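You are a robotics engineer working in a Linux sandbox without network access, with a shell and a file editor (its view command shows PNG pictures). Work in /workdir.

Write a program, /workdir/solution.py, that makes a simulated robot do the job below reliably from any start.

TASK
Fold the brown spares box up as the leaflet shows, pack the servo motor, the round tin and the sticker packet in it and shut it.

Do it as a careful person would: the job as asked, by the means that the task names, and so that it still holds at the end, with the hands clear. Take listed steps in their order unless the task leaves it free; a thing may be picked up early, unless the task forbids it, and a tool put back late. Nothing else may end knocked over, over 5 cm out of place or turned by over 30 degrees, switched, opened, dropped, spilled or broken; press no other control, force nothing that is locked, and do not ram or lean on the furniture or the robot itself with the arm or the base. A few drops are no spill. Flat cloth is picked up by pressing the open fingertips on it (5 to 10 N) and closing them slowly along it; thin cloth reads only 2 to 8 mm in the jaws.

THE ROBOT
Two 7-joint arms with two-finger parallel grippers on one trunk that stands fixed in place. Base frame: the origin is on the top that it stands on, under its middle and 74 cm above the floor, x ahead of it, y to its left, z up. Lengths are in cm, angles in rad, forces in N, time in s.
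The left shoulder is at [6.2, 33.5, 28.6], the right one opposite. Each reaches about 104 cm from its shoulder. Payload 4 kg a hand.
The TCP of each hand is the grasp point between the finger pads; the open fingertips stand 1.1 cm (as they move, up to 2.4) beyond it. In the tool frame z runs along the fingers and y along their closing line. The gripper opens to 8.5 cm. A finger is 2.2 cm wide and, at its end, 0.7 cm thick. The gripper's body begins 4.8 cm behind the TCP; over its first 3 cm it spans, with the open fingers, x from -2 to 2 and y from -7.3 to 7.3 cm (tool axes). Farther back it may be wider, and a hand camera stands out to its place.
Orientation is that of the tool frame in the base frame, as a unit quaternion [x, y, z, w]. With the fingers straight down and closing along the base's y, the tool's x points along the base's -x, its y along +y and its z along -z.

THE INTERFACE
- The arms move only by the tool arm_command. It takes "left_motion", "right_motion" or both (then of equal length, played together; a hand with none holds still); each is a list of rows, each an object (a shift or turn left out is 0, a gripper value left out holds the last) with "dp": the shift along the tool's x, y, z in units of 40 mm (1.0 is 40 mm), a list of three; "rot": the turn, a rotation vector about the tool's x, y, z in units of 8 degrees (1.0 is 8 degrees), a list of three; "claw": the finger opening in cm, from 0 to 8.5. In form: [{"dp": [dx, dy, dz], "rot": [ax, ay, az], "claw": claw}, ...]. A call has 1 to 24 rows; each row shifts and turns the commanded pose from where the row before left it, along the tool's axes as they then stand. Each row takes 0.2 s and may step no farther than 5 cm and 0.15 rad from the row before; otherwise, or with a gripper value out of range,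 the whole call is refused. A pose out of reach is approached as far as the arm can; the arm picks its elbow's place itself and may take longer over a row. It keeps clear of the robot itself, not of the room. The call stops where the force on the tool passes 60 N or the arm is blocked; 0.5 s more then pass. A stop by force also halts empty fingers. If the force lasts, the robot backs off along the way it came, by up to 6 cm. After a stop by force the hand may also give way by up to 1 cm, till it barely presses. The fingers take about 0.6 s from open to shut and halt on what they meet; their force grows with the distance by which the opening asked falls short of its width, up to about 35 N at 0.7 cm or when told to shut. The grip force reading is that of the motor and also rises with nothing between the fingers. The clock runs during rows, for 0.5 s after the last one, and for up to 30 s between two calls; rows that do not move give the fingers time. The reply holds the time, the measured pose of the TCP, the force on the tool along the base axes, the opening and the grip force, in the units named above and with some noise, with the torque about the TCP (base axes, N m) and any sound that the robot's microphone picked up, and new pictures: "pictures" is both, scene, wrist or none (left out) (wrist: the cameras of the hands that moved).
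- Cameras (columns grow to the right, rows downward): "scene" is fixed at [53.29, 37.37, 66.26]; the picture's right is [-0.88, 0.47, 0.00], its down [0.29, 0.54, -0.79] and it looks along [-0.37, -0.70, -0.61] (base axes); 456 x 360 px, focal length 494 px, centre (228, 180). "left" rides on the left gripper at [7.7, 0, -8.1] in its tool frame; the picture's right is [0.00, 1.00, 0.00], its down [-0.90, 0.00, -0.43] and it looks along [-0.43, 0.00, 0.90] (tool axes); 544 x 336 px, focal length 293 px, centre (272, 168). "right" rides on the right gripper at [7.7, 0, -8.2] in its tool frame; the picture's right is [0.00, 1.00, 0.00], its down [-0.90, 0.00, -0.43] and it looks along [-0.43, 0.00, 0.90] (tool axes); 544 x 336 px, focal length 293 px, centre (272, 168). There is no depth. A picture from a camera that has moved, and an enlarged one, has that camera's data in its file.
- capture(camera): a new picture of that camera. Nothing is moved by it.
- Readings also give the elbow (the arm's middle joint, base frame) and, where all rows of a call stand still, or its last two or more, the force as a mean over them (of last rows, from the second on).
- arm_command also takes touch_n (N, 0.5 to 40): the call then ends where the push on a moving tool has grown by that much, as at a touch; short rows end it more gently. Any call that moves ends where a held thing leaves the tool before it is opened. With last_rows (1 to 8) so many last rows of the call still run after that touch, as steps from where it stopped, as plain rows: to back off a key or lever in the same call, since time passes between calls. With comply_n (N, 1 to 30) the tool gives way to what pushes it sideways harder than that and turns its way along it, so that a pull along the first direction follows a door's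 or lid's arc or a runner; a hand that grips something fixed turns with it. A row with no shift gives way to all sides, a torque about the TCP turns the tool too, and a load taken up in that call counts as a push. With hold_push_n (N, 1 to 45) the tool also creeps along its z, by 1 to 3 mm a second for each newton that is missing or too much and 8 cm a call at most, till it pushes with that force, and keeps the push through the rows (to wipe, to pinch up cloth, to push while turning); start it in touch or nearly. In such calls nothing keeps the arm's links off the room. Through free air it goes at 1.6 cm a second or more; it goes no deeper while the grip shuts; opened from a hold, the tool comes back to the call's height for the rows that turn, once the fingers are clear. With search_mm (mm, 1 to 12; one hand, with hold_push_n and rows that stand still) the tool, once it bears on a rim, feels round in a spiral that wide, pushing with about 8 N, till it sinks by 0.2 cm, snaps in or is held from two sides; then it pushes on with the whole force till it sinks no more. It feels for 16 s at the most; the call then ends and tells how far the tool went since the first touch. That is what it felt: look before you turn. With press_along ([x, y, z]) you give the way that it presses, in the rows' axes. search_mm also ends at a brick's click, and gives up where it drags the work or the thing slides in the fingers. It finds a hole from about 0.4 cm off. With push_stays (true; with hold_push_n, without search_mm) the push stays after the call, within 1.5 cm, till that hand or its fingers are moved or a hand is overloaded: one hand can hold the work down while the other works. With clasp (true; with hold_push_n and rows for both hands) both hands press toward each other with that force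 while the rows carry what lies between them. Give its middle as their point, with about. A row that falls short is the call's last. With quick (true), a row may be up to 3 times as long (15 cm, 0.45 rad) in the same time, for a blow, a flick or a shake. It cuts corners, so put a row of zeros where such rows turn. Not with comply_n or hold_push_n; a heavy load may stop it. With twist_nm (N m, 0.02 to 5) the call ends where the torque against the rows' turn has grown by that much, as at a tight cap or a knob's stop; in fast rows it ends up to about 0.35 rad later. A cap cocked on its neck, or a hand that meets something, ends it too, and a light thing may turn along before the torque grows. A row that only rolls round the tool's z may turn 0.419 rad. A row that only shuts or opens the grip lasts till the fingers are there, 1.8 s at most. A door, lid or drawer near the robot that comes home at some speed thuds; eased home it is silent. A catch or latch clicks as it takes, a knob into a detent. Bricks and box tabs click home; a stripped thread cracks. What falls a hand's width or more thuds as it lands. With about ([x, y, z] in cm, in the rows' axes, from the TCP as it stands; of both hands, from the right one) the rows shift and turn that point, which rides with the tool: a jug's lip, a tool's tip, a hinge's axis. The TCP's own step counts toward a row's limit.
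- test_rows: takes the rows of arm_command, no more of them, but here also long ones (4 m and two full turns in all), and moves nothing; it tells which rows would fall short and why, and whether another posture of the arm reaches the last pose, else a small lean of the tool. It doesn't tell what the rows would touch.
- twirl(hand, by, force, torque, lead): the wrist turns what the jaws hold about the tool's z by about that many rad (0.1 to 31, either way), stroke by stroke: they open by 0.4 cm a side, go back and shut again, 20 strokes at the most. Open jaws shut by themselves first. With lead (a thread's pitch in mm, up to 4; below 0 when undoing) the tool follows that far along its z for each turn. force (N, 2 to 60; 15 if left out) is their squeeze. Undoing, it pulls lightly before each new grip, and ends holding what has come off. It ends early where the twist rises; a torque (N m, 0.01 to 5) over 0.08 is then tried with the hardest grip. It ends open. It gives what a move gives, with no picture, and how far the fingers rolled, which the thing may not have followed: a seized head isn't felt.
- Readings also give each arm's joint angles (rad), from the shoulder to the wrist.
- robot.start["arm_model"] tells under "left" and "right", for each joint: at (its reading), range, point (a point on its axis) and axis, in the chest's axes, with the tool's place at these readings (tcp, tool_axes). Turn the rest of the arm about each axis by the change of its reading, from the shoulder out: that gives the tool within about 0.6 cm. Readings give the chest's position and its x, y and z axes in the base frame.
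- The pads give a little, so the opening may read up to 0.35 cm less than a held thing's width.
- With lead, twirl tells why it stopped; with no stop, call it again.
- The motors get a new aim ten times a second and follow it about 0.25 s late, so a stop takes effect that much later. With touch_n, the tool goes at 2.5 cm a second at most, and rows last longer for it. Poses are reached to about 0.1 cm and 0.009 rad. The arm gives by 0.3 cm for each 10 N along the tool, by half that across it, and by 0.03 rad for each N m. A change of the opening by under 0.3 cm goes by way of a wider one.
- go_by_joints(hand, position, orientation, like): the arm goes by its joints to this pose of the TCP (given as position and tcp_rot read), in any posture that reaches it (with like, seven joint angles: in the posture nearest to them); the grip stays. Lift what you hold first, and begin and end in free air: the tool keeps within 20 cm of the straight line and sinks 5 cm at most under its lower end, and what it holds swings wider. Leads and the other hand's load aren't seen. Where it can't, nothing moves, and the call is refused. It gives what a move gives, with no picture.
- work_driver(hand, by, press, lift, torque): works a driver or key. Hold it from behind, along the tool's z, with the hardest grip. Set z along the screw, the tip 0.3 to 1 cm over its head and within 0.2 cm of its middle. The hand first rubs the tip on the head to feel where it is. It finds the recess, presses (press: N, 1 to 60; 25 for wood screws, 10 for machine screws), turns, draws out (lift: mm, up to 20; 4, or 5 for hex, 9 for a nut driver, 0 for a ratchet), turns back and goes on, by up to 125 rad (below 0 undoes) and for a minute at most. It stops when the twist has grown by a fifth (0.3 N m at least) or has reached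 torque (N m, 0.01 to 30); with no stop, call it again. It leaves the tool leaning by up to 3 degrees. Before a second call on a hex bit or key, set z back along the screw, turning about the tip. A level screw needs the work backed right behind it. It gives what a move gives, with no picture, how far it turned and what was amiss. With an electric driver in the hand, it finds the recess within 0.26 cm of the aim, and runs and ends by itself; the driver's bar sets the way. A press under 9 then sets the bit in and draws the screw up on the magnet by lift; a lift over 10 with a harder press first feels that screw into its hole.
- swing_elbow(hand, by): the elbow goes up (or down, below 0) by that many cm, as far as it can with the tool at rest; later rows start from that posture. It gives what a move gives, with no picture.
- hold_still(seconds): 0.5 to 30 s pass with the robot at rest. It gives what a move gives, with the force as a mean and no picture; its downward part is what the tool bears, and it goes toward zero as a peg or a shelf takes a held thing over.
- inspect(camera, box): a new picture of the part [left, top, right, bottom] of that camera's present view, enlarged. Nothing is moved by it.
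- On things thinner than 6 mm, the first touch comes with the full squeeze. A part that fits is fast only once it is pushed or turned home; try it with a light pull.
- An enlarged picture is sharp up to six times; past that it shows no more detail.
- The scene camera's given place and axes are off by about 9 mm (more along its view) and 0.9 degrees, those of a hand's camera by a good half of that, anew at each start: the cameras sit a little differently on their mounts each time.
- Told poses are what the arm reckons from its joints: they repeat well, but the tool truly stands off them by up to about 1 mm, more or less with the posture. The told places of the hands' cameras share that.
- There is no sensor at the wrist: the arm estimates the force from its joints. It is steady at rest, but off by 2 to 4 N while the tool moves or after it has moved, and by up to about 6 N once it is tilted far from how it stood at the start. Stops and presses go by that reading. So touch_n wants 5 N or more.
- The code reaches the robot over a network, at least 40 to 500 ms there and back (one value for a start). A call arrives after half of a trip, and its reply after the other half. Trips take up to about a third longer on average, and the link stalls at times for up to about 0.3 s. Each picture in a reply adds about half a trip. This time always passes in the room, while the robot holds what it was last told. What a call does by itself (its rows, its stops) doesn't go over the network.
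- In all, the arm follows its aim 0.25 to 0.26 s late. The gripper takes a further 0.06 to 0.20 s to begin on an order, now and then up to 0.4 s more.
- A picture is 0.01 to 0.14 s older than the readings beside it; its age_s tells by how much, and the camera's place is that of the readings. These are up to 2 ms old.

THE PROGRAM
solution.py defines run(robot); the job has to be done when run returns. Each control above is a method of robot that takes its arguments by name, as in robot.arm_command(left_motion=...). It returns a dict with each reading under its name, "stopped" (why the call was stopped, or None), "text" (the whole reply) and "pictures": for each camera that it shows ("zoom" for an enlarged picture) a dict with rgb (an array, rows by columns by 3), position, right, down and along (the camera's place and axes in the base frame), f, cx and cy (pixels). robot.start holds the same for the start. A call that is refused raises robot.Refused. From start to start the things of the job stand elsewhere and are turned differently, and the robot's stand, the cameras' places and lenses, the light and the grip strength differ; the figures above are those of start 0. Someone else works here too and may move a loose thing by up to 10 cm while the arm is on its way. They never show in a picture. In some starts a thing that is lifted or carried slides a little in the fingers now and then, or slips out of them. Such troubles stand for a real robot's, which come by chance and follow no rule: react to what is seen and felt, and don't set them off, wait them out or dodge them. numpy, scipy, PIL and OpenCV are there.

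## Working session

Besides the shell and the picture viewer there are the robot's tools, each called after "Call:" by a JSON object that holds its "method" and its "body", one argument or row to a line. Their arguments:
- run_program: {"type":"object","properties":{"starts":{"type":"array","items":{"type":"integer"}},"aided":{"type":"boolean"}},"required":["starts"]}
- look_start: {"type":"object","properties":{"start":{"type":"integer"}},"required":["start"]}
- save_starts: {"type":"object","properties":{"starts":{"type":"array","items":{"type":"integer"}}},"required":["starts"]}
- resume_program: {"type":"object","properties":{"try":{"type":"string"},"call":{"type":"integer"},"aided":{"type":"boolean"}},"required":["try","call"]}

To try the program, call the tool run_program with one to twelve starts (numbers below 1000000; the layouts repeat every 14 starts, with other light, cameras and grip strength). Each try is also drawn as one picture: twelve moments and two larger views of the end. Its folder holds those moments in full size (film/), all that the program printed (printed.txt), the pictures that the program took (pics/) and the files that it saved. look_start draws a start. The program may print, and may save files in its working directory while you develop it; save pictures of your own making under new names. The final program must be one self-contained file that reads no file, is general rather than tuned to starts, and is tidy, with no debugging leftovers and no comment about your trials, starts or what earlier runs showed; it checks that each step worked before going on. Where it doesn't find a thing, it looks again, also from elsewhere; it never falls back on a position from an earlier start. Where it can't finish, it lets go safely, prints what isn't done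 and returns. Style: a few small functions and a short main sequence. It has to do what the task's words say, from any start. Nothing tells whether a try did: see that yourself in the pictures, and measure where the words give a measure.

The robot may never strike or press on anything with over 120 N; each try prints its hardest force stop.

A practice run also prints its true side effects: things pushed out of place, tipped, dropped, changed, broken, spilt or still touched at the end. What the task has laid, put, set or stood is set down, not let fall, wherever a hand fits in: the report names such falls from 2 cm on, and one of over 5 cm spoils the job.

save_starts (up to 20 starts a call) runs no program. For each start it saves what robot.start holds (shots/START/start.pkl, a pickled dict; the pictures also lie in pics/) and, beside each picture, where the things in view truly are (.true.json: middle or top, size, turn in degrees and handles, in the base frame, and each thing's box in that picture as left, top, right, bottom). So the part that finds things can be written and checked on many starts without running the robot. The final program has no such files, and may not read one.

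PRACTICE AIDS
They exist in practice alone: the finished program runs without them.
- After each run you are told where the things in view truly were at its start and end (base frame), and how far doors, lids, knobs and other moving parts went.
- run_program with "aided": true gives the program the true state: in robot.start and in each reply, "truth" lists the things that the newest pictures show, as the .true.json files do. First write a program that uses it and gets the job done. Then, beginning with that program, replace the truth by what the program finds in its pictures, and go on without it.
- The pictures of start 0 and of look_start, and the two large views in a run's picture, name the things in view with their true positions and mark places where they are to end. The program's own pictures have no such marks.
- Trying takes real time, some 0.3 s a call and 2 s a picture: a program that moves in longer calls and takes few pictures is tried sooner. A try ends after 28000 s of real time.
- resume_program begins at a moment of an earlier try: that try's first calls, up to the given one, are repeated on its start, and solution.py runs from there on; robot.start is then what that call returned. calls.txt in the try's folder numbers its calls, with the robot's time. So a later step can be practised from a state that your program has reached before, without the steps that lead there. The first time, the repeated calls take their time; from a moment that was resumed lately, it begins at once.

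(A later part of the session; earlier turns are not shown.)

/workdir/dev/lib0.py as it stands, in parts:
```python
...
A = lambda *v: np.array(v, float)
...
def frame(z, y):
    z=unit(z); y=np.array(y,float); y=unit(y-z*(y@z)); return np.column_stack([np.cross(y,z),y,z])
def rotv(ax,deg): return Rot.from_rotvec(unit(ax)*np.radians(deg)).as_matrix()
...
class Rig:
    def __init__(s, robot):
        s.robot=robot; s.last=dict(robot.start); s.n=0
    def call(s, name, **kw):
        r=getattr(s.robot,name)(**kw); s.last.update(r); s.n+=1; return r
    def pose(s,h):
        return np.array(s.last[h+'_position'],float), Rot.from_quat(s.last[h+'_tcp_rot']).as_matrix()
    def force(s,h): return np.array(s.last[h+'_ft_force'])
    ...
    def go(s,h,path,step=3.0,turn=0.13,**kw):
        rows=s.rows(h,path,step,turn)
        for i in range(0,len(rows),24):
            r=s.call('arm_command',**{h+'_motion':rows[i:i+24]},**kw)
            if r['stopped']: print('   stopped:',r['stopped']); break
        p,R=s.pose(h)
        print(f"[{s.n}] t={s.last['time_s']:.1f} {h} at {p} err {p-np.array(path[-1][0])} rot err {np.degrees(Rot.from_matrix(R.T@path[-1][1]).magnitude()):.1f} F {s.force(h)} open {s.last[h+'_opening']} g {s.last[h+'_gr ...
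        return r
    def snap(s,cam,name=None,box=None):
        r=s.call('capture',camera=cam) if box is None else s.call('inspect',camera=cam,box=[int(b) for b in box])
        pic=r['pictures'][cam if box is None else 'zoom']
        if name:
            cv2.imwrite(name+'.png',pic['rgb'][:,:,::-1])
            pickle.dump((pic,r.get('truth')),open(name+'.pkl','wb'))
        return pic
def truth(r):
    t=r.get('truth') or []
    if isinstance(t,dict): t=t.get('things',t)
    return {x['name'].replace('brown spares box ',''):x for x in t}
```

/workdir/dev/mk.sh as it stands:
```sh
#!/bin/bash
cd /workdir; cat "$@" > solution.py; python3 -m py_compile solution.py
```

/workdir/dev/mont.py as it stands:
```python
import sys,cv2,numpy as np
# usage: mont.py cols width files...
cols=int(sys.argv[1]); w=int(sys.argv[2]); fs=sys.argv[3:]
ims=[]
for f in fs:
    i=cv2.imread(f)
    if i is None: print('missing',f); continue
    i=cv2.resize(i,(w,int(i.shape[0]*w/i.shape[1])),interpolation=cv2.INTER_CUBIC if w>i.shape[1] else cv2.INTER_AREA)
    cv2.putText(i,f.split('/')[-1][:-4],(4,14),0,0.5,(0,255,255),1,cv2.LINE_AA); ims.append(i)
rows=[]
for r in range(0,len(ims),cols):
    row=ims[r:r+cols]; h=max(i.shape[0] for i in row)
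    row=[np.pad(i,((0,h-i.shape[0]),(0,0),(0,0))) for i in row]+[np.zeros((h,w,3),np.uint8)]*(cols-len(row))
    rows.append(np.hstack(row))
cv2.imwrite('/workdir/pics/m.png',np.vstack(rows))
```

View /workdir/pics/m.png

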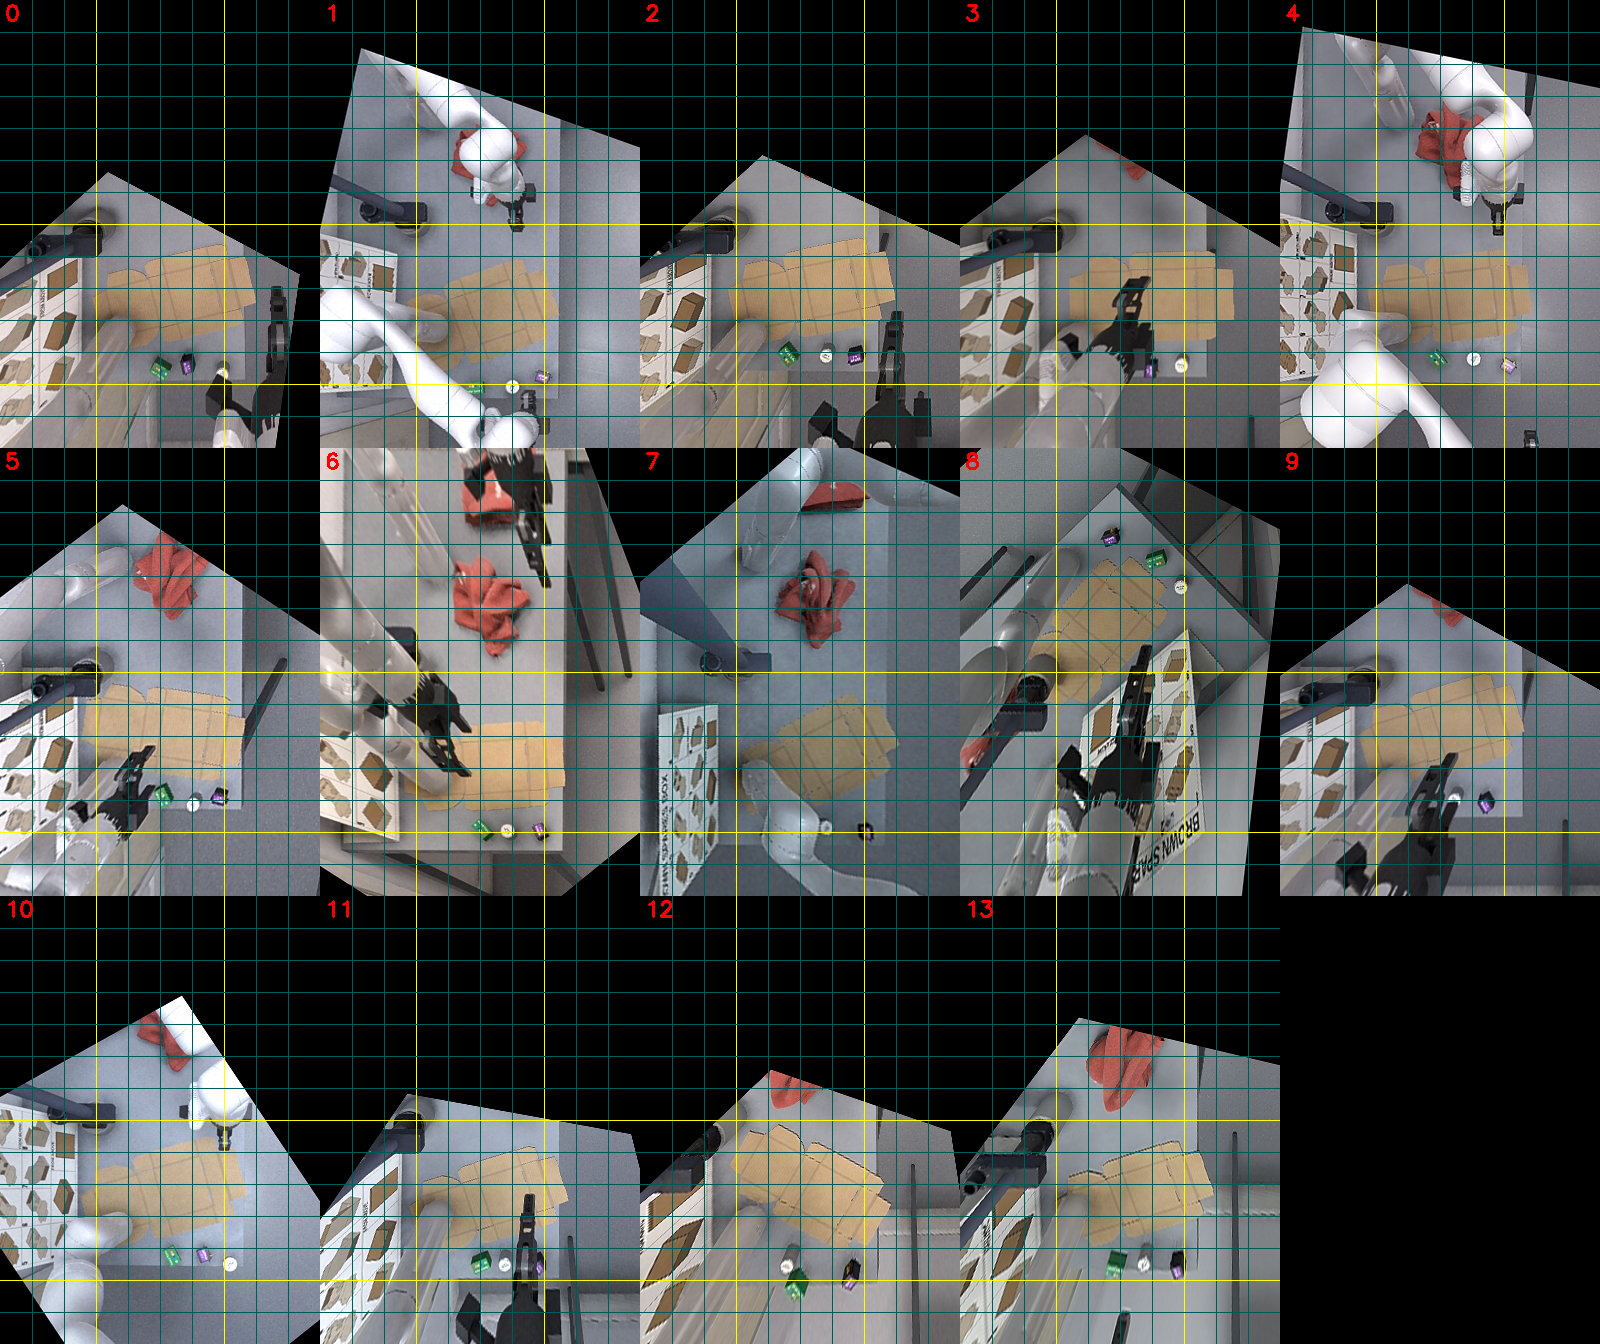

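```bash
cd /workdir && cat >> dev/lib0.py <<'EOF'
class Box:
    def __init__(s,c,yaw):
        s.c=A(c[0],c[1],0); s.R=rotv((0,0,1),yaw-90); s.yaw=yaw
    def p(s,*v): return s.c+s.R@np.array(v,float).ravel()
    def d(s,*v): return s.R@np.array(v,float).ravel()
SHORT={'right side':'RS','left side':'LS','right front ear':'RFE','left front ear':'LFE','right back ear':'RBE','left back ear':'LBE','front wall':'FW','wall top':'WT','inner wall':'IW','back wall':'BW','lid':'LID','right lid wing':'RW','left lid wing':'LW'}
def state(g,label='',cams=('scene',),name=None):
    T={}
    for c in cams:
        g.snap(c,(name+'_'+c) if name else None); T.update(truth(g.last))
    b=T.get('brown spares box')
    print('   STATE',label,(b['centre'],b['yaw'],b['tilt']) if b else None,' '.join(f"{SHORT.get(k,k)}={v['now']}" for k,v in T.items() if 'now' in v))
    return T
def tip(p,R,off=2.36): return np.array(p)-R[:,2]*off
EOF
cat > dev/e3.py <<'EOF'
def run(robot):
    g=Rig(robot)
    T=truth(robot.start); B=Box(T['brown spares box']['centre'],T['brown spares box']['yaw'])
    RH=frame(B.d(0,0.35,-1),B.d(1,0,0)) 
    if RH[:,0]@B.d(0,-1,0)<0: RH=frame(B.d(0,0.35,-1),B.d(-1,0,0))
    RL=frame(B.d(0,0,-1),B.d(1,0,0))
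    if RL[:,0]@B.d(0,1,0)<0: RL=frame(B.d(0,0,-1),B.d(-1,0,0))
    print(RH,RL)
    g.go('left',[(B.p(0,20,20),RL,0)])
    g.go('right',[(B.p(2,-2,25),RH,0),(tip(B.p(2,0,1.5),RH),RH,0)])
    r=g.go('right',[(tip(B.p(2,0,0),RH),RH,0)],step=0.3,touch_n=6)
    p,R=g.pose('right')
    r=g.go('right',[(p,RH,0)]*5,hold_push_n=15,push_stays=True,press_along=(RH.T@A(0,0,-1)).tolist())
    g.go('left',[(B.p(0,15.2,3.5),RL,0)])
    g.go('left',[(B.p(0,15.2,2.0),RL,0)],step=0.2,touch_n=5)
    p,R=g.pose('left'); z=p[2]+0.02
    g.go('left',[(B.p(0,14.8,z),RL,0)])
    for v in (14.6,14.5,14.4,14.3):
        g.go('left',[(B.p(0,v,z),RL,0)])
    state(g,'contact',('scene','left'),'a')
    for a in (10,20,30):
        g.go('left',[(B.p(0,14.3-5.3*(1-np.cos(np.radians(a)))-0.1,z+5.3*np.sin(np.radians(a))),RL,0)],step=0.3)
        state(g,f'lift {a}',('left',),f'b{a}')
    state(g,'',('scene',),'c')
EOF
dev/mk.sh dev/lib0.py dev/e3.py
```

```text
(no output)
```

Call:
{"method": "run_program", "body": {
  "starts": [3],
  "aided": true
}}

```text
start 3: the program ran to its end; ended at 25 s after 20 calls; force stops 0; side effects: spares is still touched; spares right side is still touched; picture: runs/004_start3/film.png
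truly, at the start (base frame, cm): brown spares box middle [34.7, -20.5, 0.1], turned 91.0 degrees; servo motor middle [28.8, -41.4, 1.0], turned -92.0 degrees; brown spares box inside top [34.6, -20.5, 0.2], turned 91.0 degrees; round tin middle [37.8, -39.8, 1.0], turned -11.0 degrees; brown spares box right side middle [34.4, -9.7, 0.1], turned to -0.0 degrees (shut 90.0, open 0.0); brown spares box right front ear middle [44.6, -9.5, 0.1], turned to -0.0 degrees (shut 90.0, open 0.0); brown spares box right back ear middle [24.4, -10.0, 0.1], turned to 0.0 degrees (shut 90.0, open 0.0); brown spares box front wall middle [44.8, -20.2, 0.1], turned to -0.0 degrees (shut 90.0, open 0.0); brown spares box wall top middle [47.7, -20.2, 0.1], turned to -0.0 degrees (shut 90.0, open 0.0); brown spares box back wall middle [24.6, -20.7, 0.1], turned to -0.0 degrees (shut 90.0, open 0.0); brown spares box inner wall middle [50.5, -20.1, 0.1], turned to -0.0 degrees (shut 90.0, open 0.0); brown spares box right lid wing middle [14.2, -11.1, 0.1], turned to 0.0 degrees (shut 90.0, open 0.0); brown spares box left side middle [34.9, -31.2, 0.1], turned to -0.0 degrees (shut 90.0, open 0.0); brown spares box left front ear middle [45.1, -31.0, 0.1], turned to -0.0 degrees (shut 90.0, open 0.0); brown spares box lid middle [14.8, -20.9, 0.1], turned to -0.0 degrees (shut 90.0, open 0.0); brown spares box left back ear middle [24.9, -31.4, 0.1], turned to 0.0 degrees (shut 90.0, open 0.0)
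truly, at the end (base frame, cm): brown spares box middle [34.8, -20.7, 0.1], turned 92.0 degrees; brown spares box inside top [34.7, -20.7, 0.2], turned 92.0 degrees; round tin middle [37.8, -39.8, 1.0], turned -11.0 degrees; brown spares box right side middle [34.5, -10.4, 1.5], turned to 33.0 degrees (shut 90.0, open 0.0); brown spares box front wall middle [44.9, -20.4, 0.1], turned to 0.2 degrees (shut 90.0, open 0.0); brown spares box left side middle [35.1, -31.5, 0.1], turned to 0.0 degrees (shut 90.0, open 0.0); brown spares box right front ear middle [44.6, -10.1, 1.5], turned to 0.0 degrees (shut 90.0, open 0.0); brown spares box right back ear middle [24.5, -10.7, 1.5], turned to 0.0 degrees (shut 90.0, open 0.0); brown spares box wall top middle [47.8, -20.4, 0.1], turned to -0.0 degrees (shut 90.0, open 0.0); brown spares box back wall middle [24.7, -21.0, 0.1], turned to 0.1 degrees (shut 90.0, open 0.0); brown spares box left front ear middle [45.2, -31.2, 0.1], turned to 0.0 degrees (shut 90.0, open 0.0); brown spares box inner wall middle [50.6, -20.3, 0.1], turned to -0.0 degrees (shut 90.0, open 0.0); brown spares box left back ear middle [25.0, -31.7, 0.1], turned to 0.0 degrees (shut 90.0, open 0.0); brown spares box right lid wing middle [14.3, -11.5, 0.1], turned to 0.0 degrees (shut 90.0, open 0.0); brown spares box lid middle [14.9, -21.3, 0.1], turned to -0.0 degrees (shut 90.0, open 0.0)
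truly, parts that move: brown spares box right side turns from 90 (shut) to 0 (open) degrees: -0 at the start, -0 to 33 on the way, 33 at the end; brown spares box right front ear turns from 90 (shut) to 0 (open) degrees: -0 at the start, -0 to -0 on the way, 0 at the end; brown spares box right back ear turns from 90 (shut) to 0 (open) degrees: 0 at the start, 0 to 0 on the way, 0 at the end; brown spares box front wall turns from 90 (shut) to 0 (open) degrees: -0 at the start, -0 to 0.2 on the way, 0.2 at the end; brown spares box wall top turns from 90 (shut) to 0 (open) degrees: -0 at the start, -0 to -0 on the way, -0 at the end; brown spares box back wall turns from 90 (shut) to 0 (open) degrees: -0 at the start, -0 to 0.1 on the way, 0.1 at the end; brown spares box inner wall turns from 90 (shut) to 0 (open) degrees: -0 at the start, -0 to -0 on the way, -0 at the end; brown spares box right lid wing turns from 90 (shut) to 0 (open) degrees: 0 at the start, 0 to 0 on the way, 0 at the end
    3.75] err [-0.05  0.04  0.02] rot err 0.4 F [-0.8 -1.6 -2.7] open 0.0 g 25.4
   stopped: stopped in row 6 (right hand): the force on the tool changed by as much as was asked; the commanded pose now lies on the row's line, as far along as the tool got
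[3] t=10.0 right at [ 36.75 -21.33   2.82] err [ 0.04 -0.09  0.59] rot err 0.3 F [ 1.3 -1.9 -0.3] open 0.0 g 22.3
[4] t=11.6 right at [ 36.77 -21.3    2.77] err [ 0.02  0.03 -0.05] rot err 0.2 F [-0.3 -3.1 15.1] open 0.0 g 22.0
[5] t=13.6 left at [34.43 -5.37  3.45] err [-0.   -0.07 -0.05] rot err 0.2 F [0.4 0.2 0.6] open 0.0 g 25.2
   stopped: stopped in row 8 (left hand): the force on the tool changed by as much as was asked; the commanded pose now lies on the row's line, as far along as the tool got
[6] t=16.1 left at [34.45 -5.22  2.36] err [0.02 0.08 0.36] rot err 0.2 F [ 0.1 -1.1 -0.1] open 0.0 g 25.8
[7] t=16.9 left at [34.38 -5.79  2.38] err [-0.06 -0.09  0.  ] rot err 0.3 F [-0.1 -0.7  0.1] open 0.0 g 25.5
[8] t=17.7 left at [34.5  -5.8   2.37] err [ 0.05  0.1  -0.01] rot err 0.4 F [ 0.3  0.5 -1.1] open 0.0 g 26.2
[9] t=18.4 left at [34.43 -5.93  2.36] err [-0.02  0.07 -0.02] rot err 0.4 F [-1.2  3.7 -0.1] open 0.0 g 22.1
[10] t=19.2 left at [34.44 -5.96  2.37] err [-0.01  0.14 -0.01] rot err 0.5 F [0.5 4.9 1.3] open 0.0 g 22.6
[11] t=20.0 left at [34.46 -5.97  2.36] err [ 0.01  0.23 -0.02] rot err 0.1 F [-2.1  8.4  2.6] open 0.0 g 22.2
   STATE contact ([34.7, -20.5, 0.1], 91.0, 0) RS=-0.0 FW=0.0 LS=0.0 RFE=0.0 RBE=0.0 WT=-0.0 BW=0.0 LFE=0.0 IW=-0.0 LBE=0.0 lid flap=-0.0 RW=-0.0 LID=-0.0
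[14] t=21.7 left at [34.52 -6.21  3.14] err [ 0.07  0.17 -0.16] rot err 0.4 F [-0.5 11.9 -0.7] open 0.0 g 21.9
   STATE lift 10 ([34.8, -20.7, 0.1], 91.0, 0) RS=8.6 FW=0.2 LS=0.0 RFE=0.0 RBE=0.0 WT=-0.0 BW=0.0 LFE=0.0 IW=-0.0 LBE=0.0 RW=-0.0 LID=-0.0 lid flap=-0.0
[16] t=23.2 left at [34.49 -6.55  4.27] err [0.03 0.07 0.08] rot err 0.4 F [-0.6 12.5  0.9] open 0.0 g 22.2
   STATE lift 20 ([34.8, -20.7, 0.1], 92.0, 0) RS=21.2 FW=0.2 LS=0.0 RFE=0.0 RBE=0.0 WT=-0.0 BW=0.0 LFE=0.0 IW=-0.0 LBE=0.0 RW=-0.0 LID=-0.0 lid flap=-0.0
[18] t=24.5 left at [34.5  -7.02  5.22] err [ 0.04 -0.01  0.19] rot err 0.5 F [-0.9 13.6  4.5] open 0.0 g 21.5
   STATE lift 30 ([34.8, -20.7, 0.1], 92.0, 0) RS=32.9 FW=0.2 LS=0.0 RFE=0.0 RBE=0.0 WT=-0.0 BW=0.1 LFE=0.0 IW=-0.0 LBE=0.0 RW=0.0 LID=-0.0 lid flap=-0.0
   STATE  ([34.8, -20.7, 0.1], 92.0, 0) RS=33.0 FW=0.2 LS=0.0 RFE=0.0 RBE=0.0 WT=-0.0 BW=0.1 LFE=0.0 IW=-0.0 LBE=0.0 RW=0.0 LID=-0.0
```

```bash
cd /workdir/runs/004_start3; python3 /workdir/dev/mont.py 2 760 a_scene.png c_scene.png a_left.png b30_left.png; ls film; head -12 printed.txt
```

```text
00_0s.png
01_8s.png
02_8s.png
03_14s.png
04_14s.png
05_19s.png
06_19s.png
07_20s.png
08_20s.png
09_25s.png
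10_25s.png
11_25s.png
[[ 0.02 -1.   -0.01]
 [-0.94 -0.02  0.33]
 [-0.33 -0.   -0.94]] [[-0.02  1.    0.  ]
 [ 1.    0.02  0.  ]
 [ 0.    0.   -1.  ]]
[1] t=3.3 left at [34.37 -0.51 19.98] err [ 0.02 -0.01 -0.02] rot err 0.3 F [ 1.1 -0.6  0.3] open 0.0 g 25.8
[2] t=8.1 right at [ 36.66 -21.2    3.75] err [-0.05  0.04  0.02] rot err 0.4 F [-0.8 -1.6 -2.7] open 0.0 g 25.4
   stopped: stopped in row 6 (right hand): the force on the tool changed by as much as was asked; the commanded pose now lies on the row's line, as far along as the tool got
[3] t=10.0 right at [ 36.75 -21.33   2.82] err [ 0.04 -0.09  0.59] rot err 0.3 F [ 1.3 -1.9 -0.3] open 0.0 g 22.3
[4] t=11.6 right at [ 36.77 -21.3    2.77] err [ 0.02  0.03 -0.05] rot err 0.2 F [-0.3 -3.1 15.1] open 0.0 g 22.0
[5] t=13.6 left at [34.43 -5.37  3.45] err [-0.   -0.07 -0.05] rot err 0.2 F [0.4 0.2 0.6] open 0.0 g 25.2
   stopped: stopped in row 8 (left hand): the force on the tool changed by as much as was asked; the commanded pose now lies on the row's line, as far along as the tool got
```

View /workdir/pics/m.png

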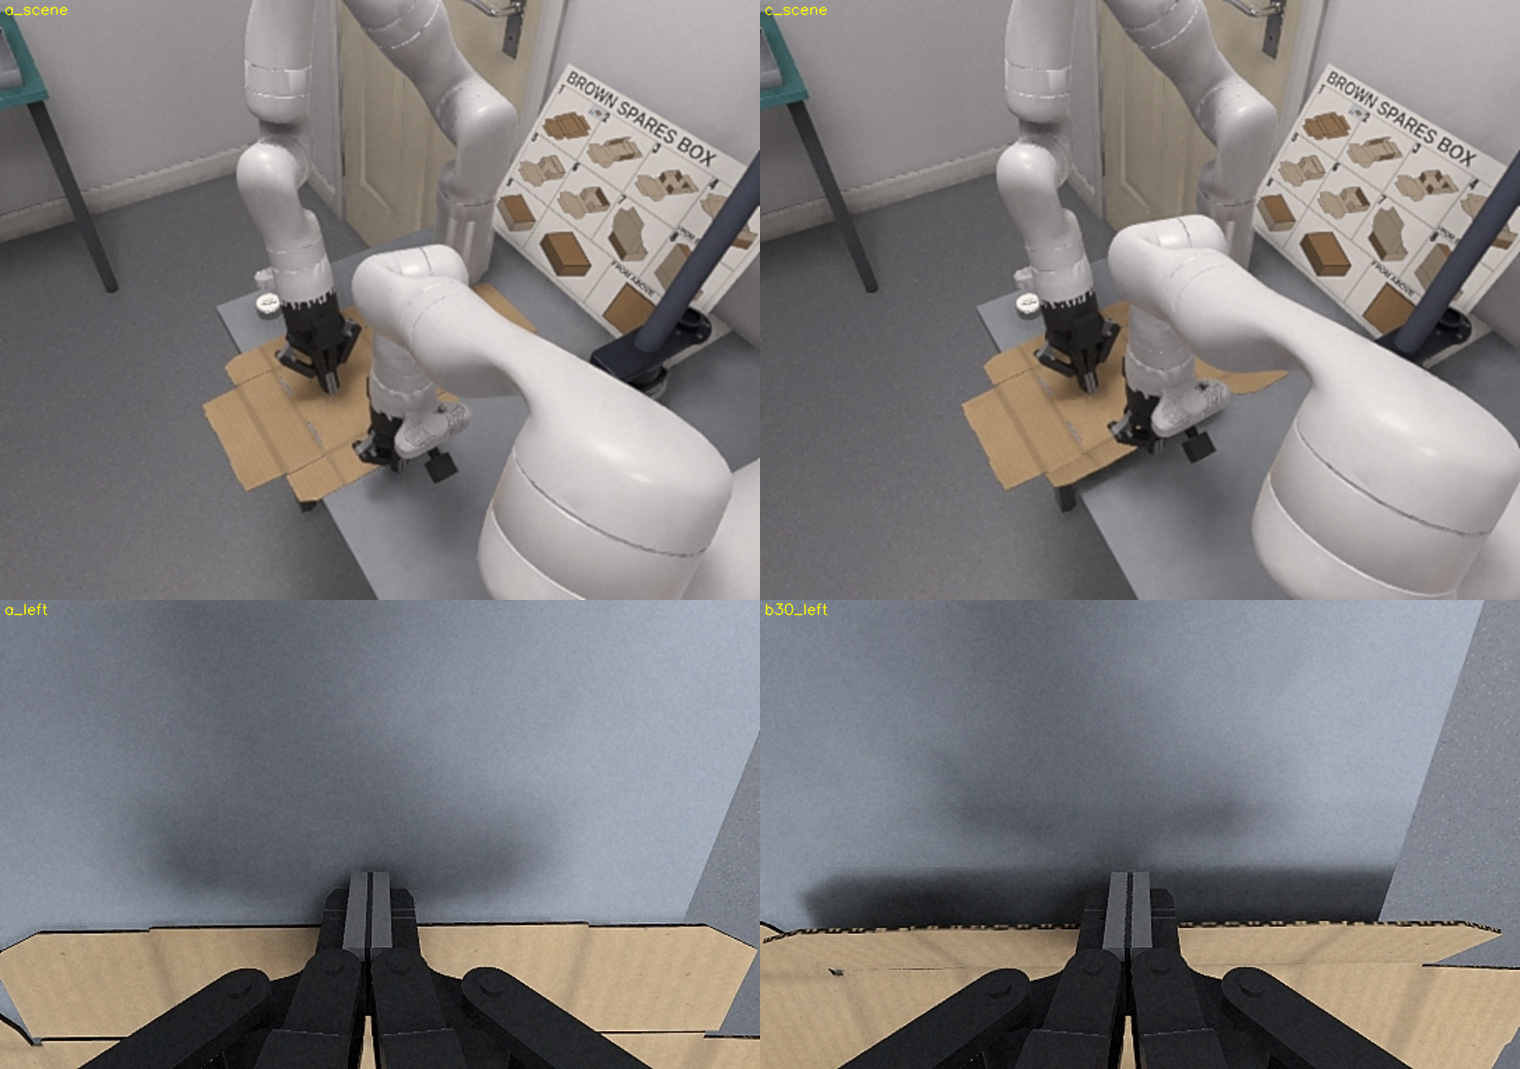

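```bash
cd /workdir && python3 - <<'EOF'
s=open('dev/lib0.py').read()
s=s.replace("s.robot=robot; s.last=dict(robot.start); s.n=0","s.robot=robot; s.last=dict(robot.start); s.n=0\n        if 'left_position' not in s.last: s.call('hold_still',seconds=0.5)")
open('dev/lib0.py','w').write(s)
EOF
cat > dev/e4.py <<'EOF'
def run(robot):
    g=Rig(robot)
    B=Box((34.8,-20.7),91.7)
    RL=frame(B.d(0,0,-1),B.d(1,0,0))
    def at(a,low=0.8):
        r=np.radians(a)
        if a<=90: return (tip(B.p(0,8.2+5.3*np.cos(r)+1.05,max(0.05,5.3*np.sin(r)-low)),RL),RL)
        return (tip(B.p(0,8.2+4.5*np.cos(r)+1.1,4.5*np.sin(r)),RL),RL)
    a0=35
    for a in (60,90,110,130,150):
        g.go('left',[at(x) for x in np.arange(a0,a+1,5)],step=1)
        T=state(g,f'held {a}',('left',),f'h{a}')
        r=g.call('hold_still',seconds=1); print('F',g.force('left'),g.force('right'))
        g.go('left',[at(x) for x in np.arange(a,19,-10)]+[(at(20)[0]+B.d(0,1.5,0),RL)],step=1.5)
        T=state(g,f'free',('left',))
        if a in (90,130):
            g.call('hold_still',seconds=20);T=state(g,f'free 20 s',('left',))
        a0=20
    for i in range(4):
        r=g.call('arm_command',left_motion=[{'dp':[0,0,0]}]); print(r['left_position'],r['right_position'],r['right_ft_force'])
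    p,R=g.pose('right')
    g.go('right',[(p+A(0,0,6),R),(A(40,-22,12),frame((0,0,-1),(0,1,0)))])
    R=frame((0,-1,-0.47),(1,0,0))
    if R[2,0]<0: R=frame((0,-1,-0.47),(-1,0,0))
    R=frame((0,-1,0.2),(1,0,0))
    if R[2,0]<0: R=frame((0,-1,0.2),(-1,0,0))
    g.go('left',[(A(40,10,25),RL),(A(40,10,22),R,8.5)])
    g.snap('left','side')
    g.go('right',[(A(40,-22,12),frame((0,0,-1),(1,0,0)))])
    g.snap('left','front')
    g.go('right',[(A(40,-22,12),frame((0,0,-1),(1,0,0)),8.5)]*4)
    g.snap('left','front_open')
EOF
dev/mk.sh dev/lib0.py dev/e4.py
```

```text
(no output)
```

Call:
{"method": "resume_program", "body": {
  "try": "004_start3",
  "call": 20,
  "aided": true
}}

```text
start 3: the program ran to its end; ended at 131 s after 42 calls; force stops 0; side effects: none; picture: runs/005_start3/film.png
truly, at the start (base frame, cm): brown spares box middle [34.7, -20.5, 0.1], turned 91.0 degrees; servo motor middle [28.8, -41.4, 1.0], turned -92.0 degrees; brown spares box inside top [34.6, -20.5, 0.2], turned 91.0 degrees; round tin middle [37.8, -39.8, 1.0], turned -11.0 degrees; brown spares box right side middle [34.4, -9.7, 0.1], turned to -0.0 degrees (shut 90.0, open 0.0); brown spares box right front ear middle [44.6, -9.5, 0.1], turned to -0.0 degrees (shut 90.0, open 0.0); brown spares box right back ear middle [24.4, -10.0, 0.1], turned to 0.0 degrees (shut 90.0, open 0.0); brown spares box front wall middle [44.8, -20.2, 0.1], turned to -0.0 degrees (shut 90.0, open 0.0); brown spares box wall top middle [47.7, -20.2, 0.1], turned to -0.0 degrees (shut 90.0, open 0.0); brown spares box back wall middle [24.6, -20.7, 0.1], turned to -0.0 degrees (shut 90.0, open 0.0); brown spares box inner wall middle [50.5, -20.1, 0.1], turned to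 -0.0 degrees (shut 90.0, open 0.0); brown spares box right lid wing middle [14.2, -11.1, 0.1], turned to 0.0 degrees (shut 90.0, open 0.0); brown spares box left side middle [34.9, -31.2, 0.1], turned to -0.0 degrees (shut 90.0, open 0.0); brown spares box left front ear middle [45.1, -31.0, 0.1], turned to -0.0 degrees (shut 90.0, open 0.0); brown spares box lid middle [14.8, -20.9, 0.1], turned to -0.0 degrees (shut 90.0, open 0.0); brown spares box left back ear middle [24.9, -31.4, 0.1], turned to 0.0 degrees (shut 90.0, open 0.0)
truly, at the end (base frame, cm): brown spares box middle [34.9, -20.7, 0.1], turned 92.0 degrees; servo motor middle [28.8, -41.4, 1.0], turned -92.0 degrees; brown spares box inside top [34.7, -20.7, 0.2], turned 92.0 degrees; round tin middle [37.8, -39.8, 1.0], turned -11.0 degrees; sticker packet middle [17.1, -38.4, 0.9], turned -45.0 degrees; brown spares box front wall middle [45.0, -20.3, 0.1], turned to 0.1 degrees (shut 90.0, open 0.0); brown spares box wall top middle [47.9, -20.1, 0.1], turned to -0.0 degrees (shut 90.0, open 0.0); brown spares box right side middle [34.5, -12.2, 2.7], turned to 81.2 degrees (shut 90.0, open 0.0); brown spares box right front ear middle [44.7, -11.7, 2.7], turned to -1.0 degrees (shut 90.0, open 0.0); brown spares box left side middle [35.3, -31.4, 0.1], turned to 0.1 degrees (shut 90.0, open 0.0); brown spares box left front ear middle [45.4, -31.0, 0.1], turned to 0.0 degrees (shut 90.0, open 0.0); brown spares box inner wall middle [50.7, -20.0, 0.1], turned to -0.0 degrees (shut 90.0, open 0.0); brown spares box back wall middle [24.7, -21.1, 0.1], turned to 0.0 degrees (shut 90.0, open 0.0); brown spares box right back ear middle [24.5, -12.5, 2.7], turned to -1.0 degrees (shut 90.0, open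 0.0); brown spares box left back ear middle [25.2, -31.8, 0.1], turned to 0.1 degrees (shut 90.0, open 0.0); brown spares box lid middle [15.0, -21.5, 0.1], turned to -0.0 degrees (shut 90.0, open 0.0)
truly, parts that move: brown spares box right side turns from 90 (shut) to 0 (open) degrees: -0 at the start, -0 to 142.7 on the way, 81.2 at the end; brown spares box right front ear turns from 90 (shut) to 0 (open) degrees: -0 at the start, -10.1 to -0 on the way, -1 at the end; brown spares box right back ear turns from 90 (shut) to 0 (open) degrees: 0 at the start, -10.1 to 0 on the way, -1 at the end; brown spares box front wall turns from 90 (shut) to 0 (open) degrees: -0 at the start, -0 to 0.2 on the way, 0.1 at the end; brown spares box wall top turns from 90 (shut) to 0 (open) degrees: -0 at the start, -0 to -0 on the way, -0 at the end; brown spares box back wall turns from 90 (shut) to 0 (open) degrees: -0 at the start, -0 to 0.1 on the way, 0 at the end; brown spares box inner wall turns from 90 (shut) to 0 (open) degrees: -0 at the start, -0 to -0 on the way, -0 at the end; brown spares box right lid wing turns from 90 (shut) to 0 (open) degrees: 0 at the start, 0 to 0 on the way, 0 at the end
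E=0.0 IW=-0.0 LBE=0.1 RW=0.0 LID=-0.0
[13] t=63.5 left at [ 34.56 -12.88   6.57] err [-0.01  0.06 -0.02] rot err 0.2 F [ 0.   1.5 -0.2] open 0.0 g 22.4
   STATE held 110 ([34.9, -20.7, 0.1], 92.0, 0) RS=110.3 FW=0.1 LS=0.1 RBE=0.0 RFE=0.0 WT=-0.0 BW=0.0 LFE=0.0 IW=-0.0 LBE=0.1 RW=0.0 LID=-0.0
F [ 0.   1.4 -1.1] [ 1.2 -3.9 14.4]
[16] t=68.0 left at [34.37 -5.04  3.43] err [ 0.04 -0.06  0.06] rot err 0.5 F [ 0.3 -0.6 -0.7] open 0.0 g 26.1
   STATE free ([34.9, -20.7, 0.1], 92.0, 0) RS=58.7 FW=0.1 LS=0.1 WT=-0.0 RFE=0.0 RBE=0.0 BW=0.0 LFE=0.0 IW=-0.0 LBE=0.1 RW=0.0 LID=-0.0
[18] t=73.6 left at [ 34.53 -14.25   5.8 ] err [-0.08  0.05 -0.01] rot err 0.4 F [1.1 1.3 0.5] open 0.0 g 21.9
   STATE held 130 ([34.9, -20.7, 0.1], 92.0, 0) RS=131.0 FW=0.1 LS=0.1 RBE=0.0 RFE=0.0 WT=-0.0 BW=0.0 LFE=0.0 IW=-0.0 LBE=0.1 RW=0.0 LID=-0.0
F [0.2 1.6 0.8] [ 1.2 -4.1 14.7]
[21] t=78.5 left at [34.29 -5.02  3.23] err [-0.04 -0.04 -0.14] rot err 0.6 F [ 0.7  0.  -1.3] open 0.0 g 25.6
   STATE free ([34.9, -20.7, 0.1], 92.0, 0) RS=71.2 FW=0.1 LS=0.1 WT=-0.0 RFE=0.0 RBE=0.0 BW=0.0 LFE=0.0 IW=-0.0 LBE=0.1 RW=0.0 LID=-0.0
   STATE free 20 s ([34.9, -20.7, 0.1], 92.0, 0) RS=71.2 FW=0.1 LS=0.1 WT=-0.0 RFE=0.0 RBE=0.0 BW=0.0 LFE=0.0 IW=-0.0 LBE=0.1 RW=0.0 LID=-0.0
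[26] t=106.1 left at [ 34.82 -15.06   5.42] err [0.18 0.24 0.81] rot err 2.2 F [-2.4 13.5 13.1] open 0.0 g 22.1
   STATE held 150 ([34.9, -20.7, 0.1], 92.0, 0) RS=142.4 FW=0.1 LS=0.1 RFE=-7.9 RBE=-7.9 WT=-0.0 BW=0.1 LFE=0.0 IW=-0.0 LBE=0.1 LID=-0.1 RW=0.0
F [-2.8 12.7 14.1] [ 0.4 -6.  15.5]
[29] t=111.4 left at [34.18 -5.09  3.01] err [-0.15 -0.11 -0.36] rot err 2.3 F [ 0.3  0.1 -2.1] open 0.0 g 25.5
   STATE free ([34.9, -20.7, 0.1], 92.0, 0) RS=81.2 FW=0.1 LS=0.1 WT=-0.0 RBE=-1.0 RFE=-1.0 BW=0.1 LFE=0.0 IW=-0.0 LBE=0.1 RW=0.0 LID=-0.1
[34.19, -5.13, 3.02] [36.96, -21.36, 2.78] [1.1, -3.9, 14.9]
[34.19, -5.12, 3.02] [36.96, -21.36, 2.78] [0.9, -3.8, 15.1]
[34.19, -5.13, 3.02] [36.96, -21.36, 2.78] [1.0, -3.7, 15.0]
[34.19, -5.13, 3.02] [36.96, -21.36, 2.78] [1.1, -3.8, 14.9]
[35] t=118.3 right at [ 39.85 -21.94  11.42] err [-0.15  0.06 -0.58] rot err 0.4 F [-0.4 -0.9 -0.6] open 0.0 g 26.1
[37] t=126.5 left at [40.03 10.02 22.  ] err [0.03 0.02 0.  ] rot err 0.1 F [-2.8 -3.5 -0.8] open 8.52 g 0.0
[39] t=129.6 right at [ 39.84 -22.18  11.73] err [-0.16 -0.18 -0.27] rot err 29.9 F [ 1.4 -1.2 -1.2] open 0.0 g 25.9
[41] t=131.0 right at [ 39.79 -22.22  11.73] err [-0.21 -0.22 -0.27] rot err 29.5 F [ 1.6 -1.4 -2. ] open 8.52 g 0.0
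```

```bash
cd /workdir/runs/005_start3; python3 /workdir/dev/mont.py 2 760 side.png front.png front_open.png h150_left.png; cut -c1-150 printed.txt | head -20
```

```text
[1] t=26.5 left at [34.49 -9.04  6.94] err [ 0.04 -0.23  0.79] rot err 0.6 F [-1.4 13.8 18.1] open 0.0 g 22.2
   STATE held 60 ([34.9, -20.9, 0.1], 92.0, 0) RS=60.5 FW=0.2 LS=0.0 RFE=0.0 WT=-0.0 RBE=0.0 BW=0.1 LFE=0.0 IW=-0.0 LBE=0.1 RW=0.0 LID=-0.1
F [-1.3 12.8 17.6] [ 0.3 -9.3 15.6]
[4] t=30.1 left at [34.14 -5.36  2.56] err [-0.19 -0.38 -0.81] rot err 0.4 F [ 0.5 -0.7 -1.2] open 0.0 g 25.4
   STATE free ([34.9, -20.8, 0.1], 92.0, 0) RS=30.4 FW=0.2 LS=0.0 RBE=0.0 WT=-0.0 RFE=0.0 BW=0.1 LFE=0.0 IW=-0.0 LBE=0.1 RW=0.0 LID=-0.0
[6] t=34.0 left at [ 34.53 -11.45   6.8 ] err [ 0.    0.   -0.06] rot err 0.3 F [ 1.4  1.6 -0.1] open 0.0 g 22.0
   STATE held 90 ([34.9, -20.8, 0.1], 92.0, 0) RS=89.7 FW=0.2 LS=0.0 RBE=0.0 RFE=0.0 WT=-0.0 BW=0.0 LFE=0.0 IW=-0.0 LBE=0.1 RW=0.0 LID=-0.0
F [ 1.   1.4 -1. ] [ 0.6 -6.  14.4]
[9] t=38.1 left at [34.35 -5.03  3.4 ] err [ 0.02 -0.05  0.03] rot err 0.4 F [ 0.7 -0.7 -0.6] open 0.0 g 25.9
   STATE free ([34.9, -20.8, 0.1], 92.0, 0) RS=47.0 FW=0.2 LS=0.0 WT=-0.0 RFE=0.0 RBE=0.0 BW=0.0 LFE=0.0 IW=-0.0 LBE=0.1 RW=0.0 LID=-0.0
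   STATE free 20 s ([34.9, -20.7, 0.1], 92.0, 0) RS=46.9 FW=0.1 LS=0.1 WT=-0.0 RFE=0.0 RBE=0.0 BW=0.0 LFE=0.0 IW=-0.0 LBE=0.1 RW=0.0 LID=-0.0
[13] t=63.5 left at [ 34.56 -12.88   6.57] err [-0.01  0.06 -0.02] rot err 0.2 F [ 0.   1.5 -0.2] open 0.0 g 22.4
   STATE held 110 ([34.9, -20.7, 0.1], 92.0, 0) RS=110.3 FW=0.1 LS=0.1 RBE=0.0 RFE=0.0 WT=-0.0 BW=0.0 LFE=0.0 IW=-0.0 LBE=0.1 RW=0.0 LID=-0.0
F [ 0.   1.4 -1.1] [ 1.2 -3.9 14.4]
[16] t=68.0 left at [34.37 -5.04  3.43] err [ 0.04 -0.06  0.06] rot err 0.5 F [ 0.3 -0.6 -0.7] open 0.0 g 26.1
   STATE free ([34.9, -20.7, 0.1], 92.0, 0) RS=58.7 FW=0.1 LS=0.1 WT=-0.0 RFE=0.0 RBE=0.0 BW=0.0 LFE=0.0 IW=-0.0 LBE=0.1 RW=0.0 LID=-0.0
[18] t=73.6 left at [ 34.53 -14.25   5.8 ] err [-0.08  0.05 -0.01] rot err 0.4 F [1.1 1.3 0.5] open 0.0 g 21.9
   STATE held 130 ([34.9, -20.7, 0.1], 92.0, 0) RS=131.0 FW=0.1 LS=0.1 RBE=0.0 RFE=0.0 WT=-0.0 BW=0.0 LFE=0.0 IW=-0.0 LBE=0.1 RW=0.0 LID=-0.0
F [0.2 1.6 0.8] [ 1.2 -4.1 14.7]
[21] t=78.5 left at [34.29 -5.02  3.23] err [-0.04 -0.04 -0.14] rot err 0.6 F [ 0.7  0.  -1.3] open 0.0 g 25.6
```

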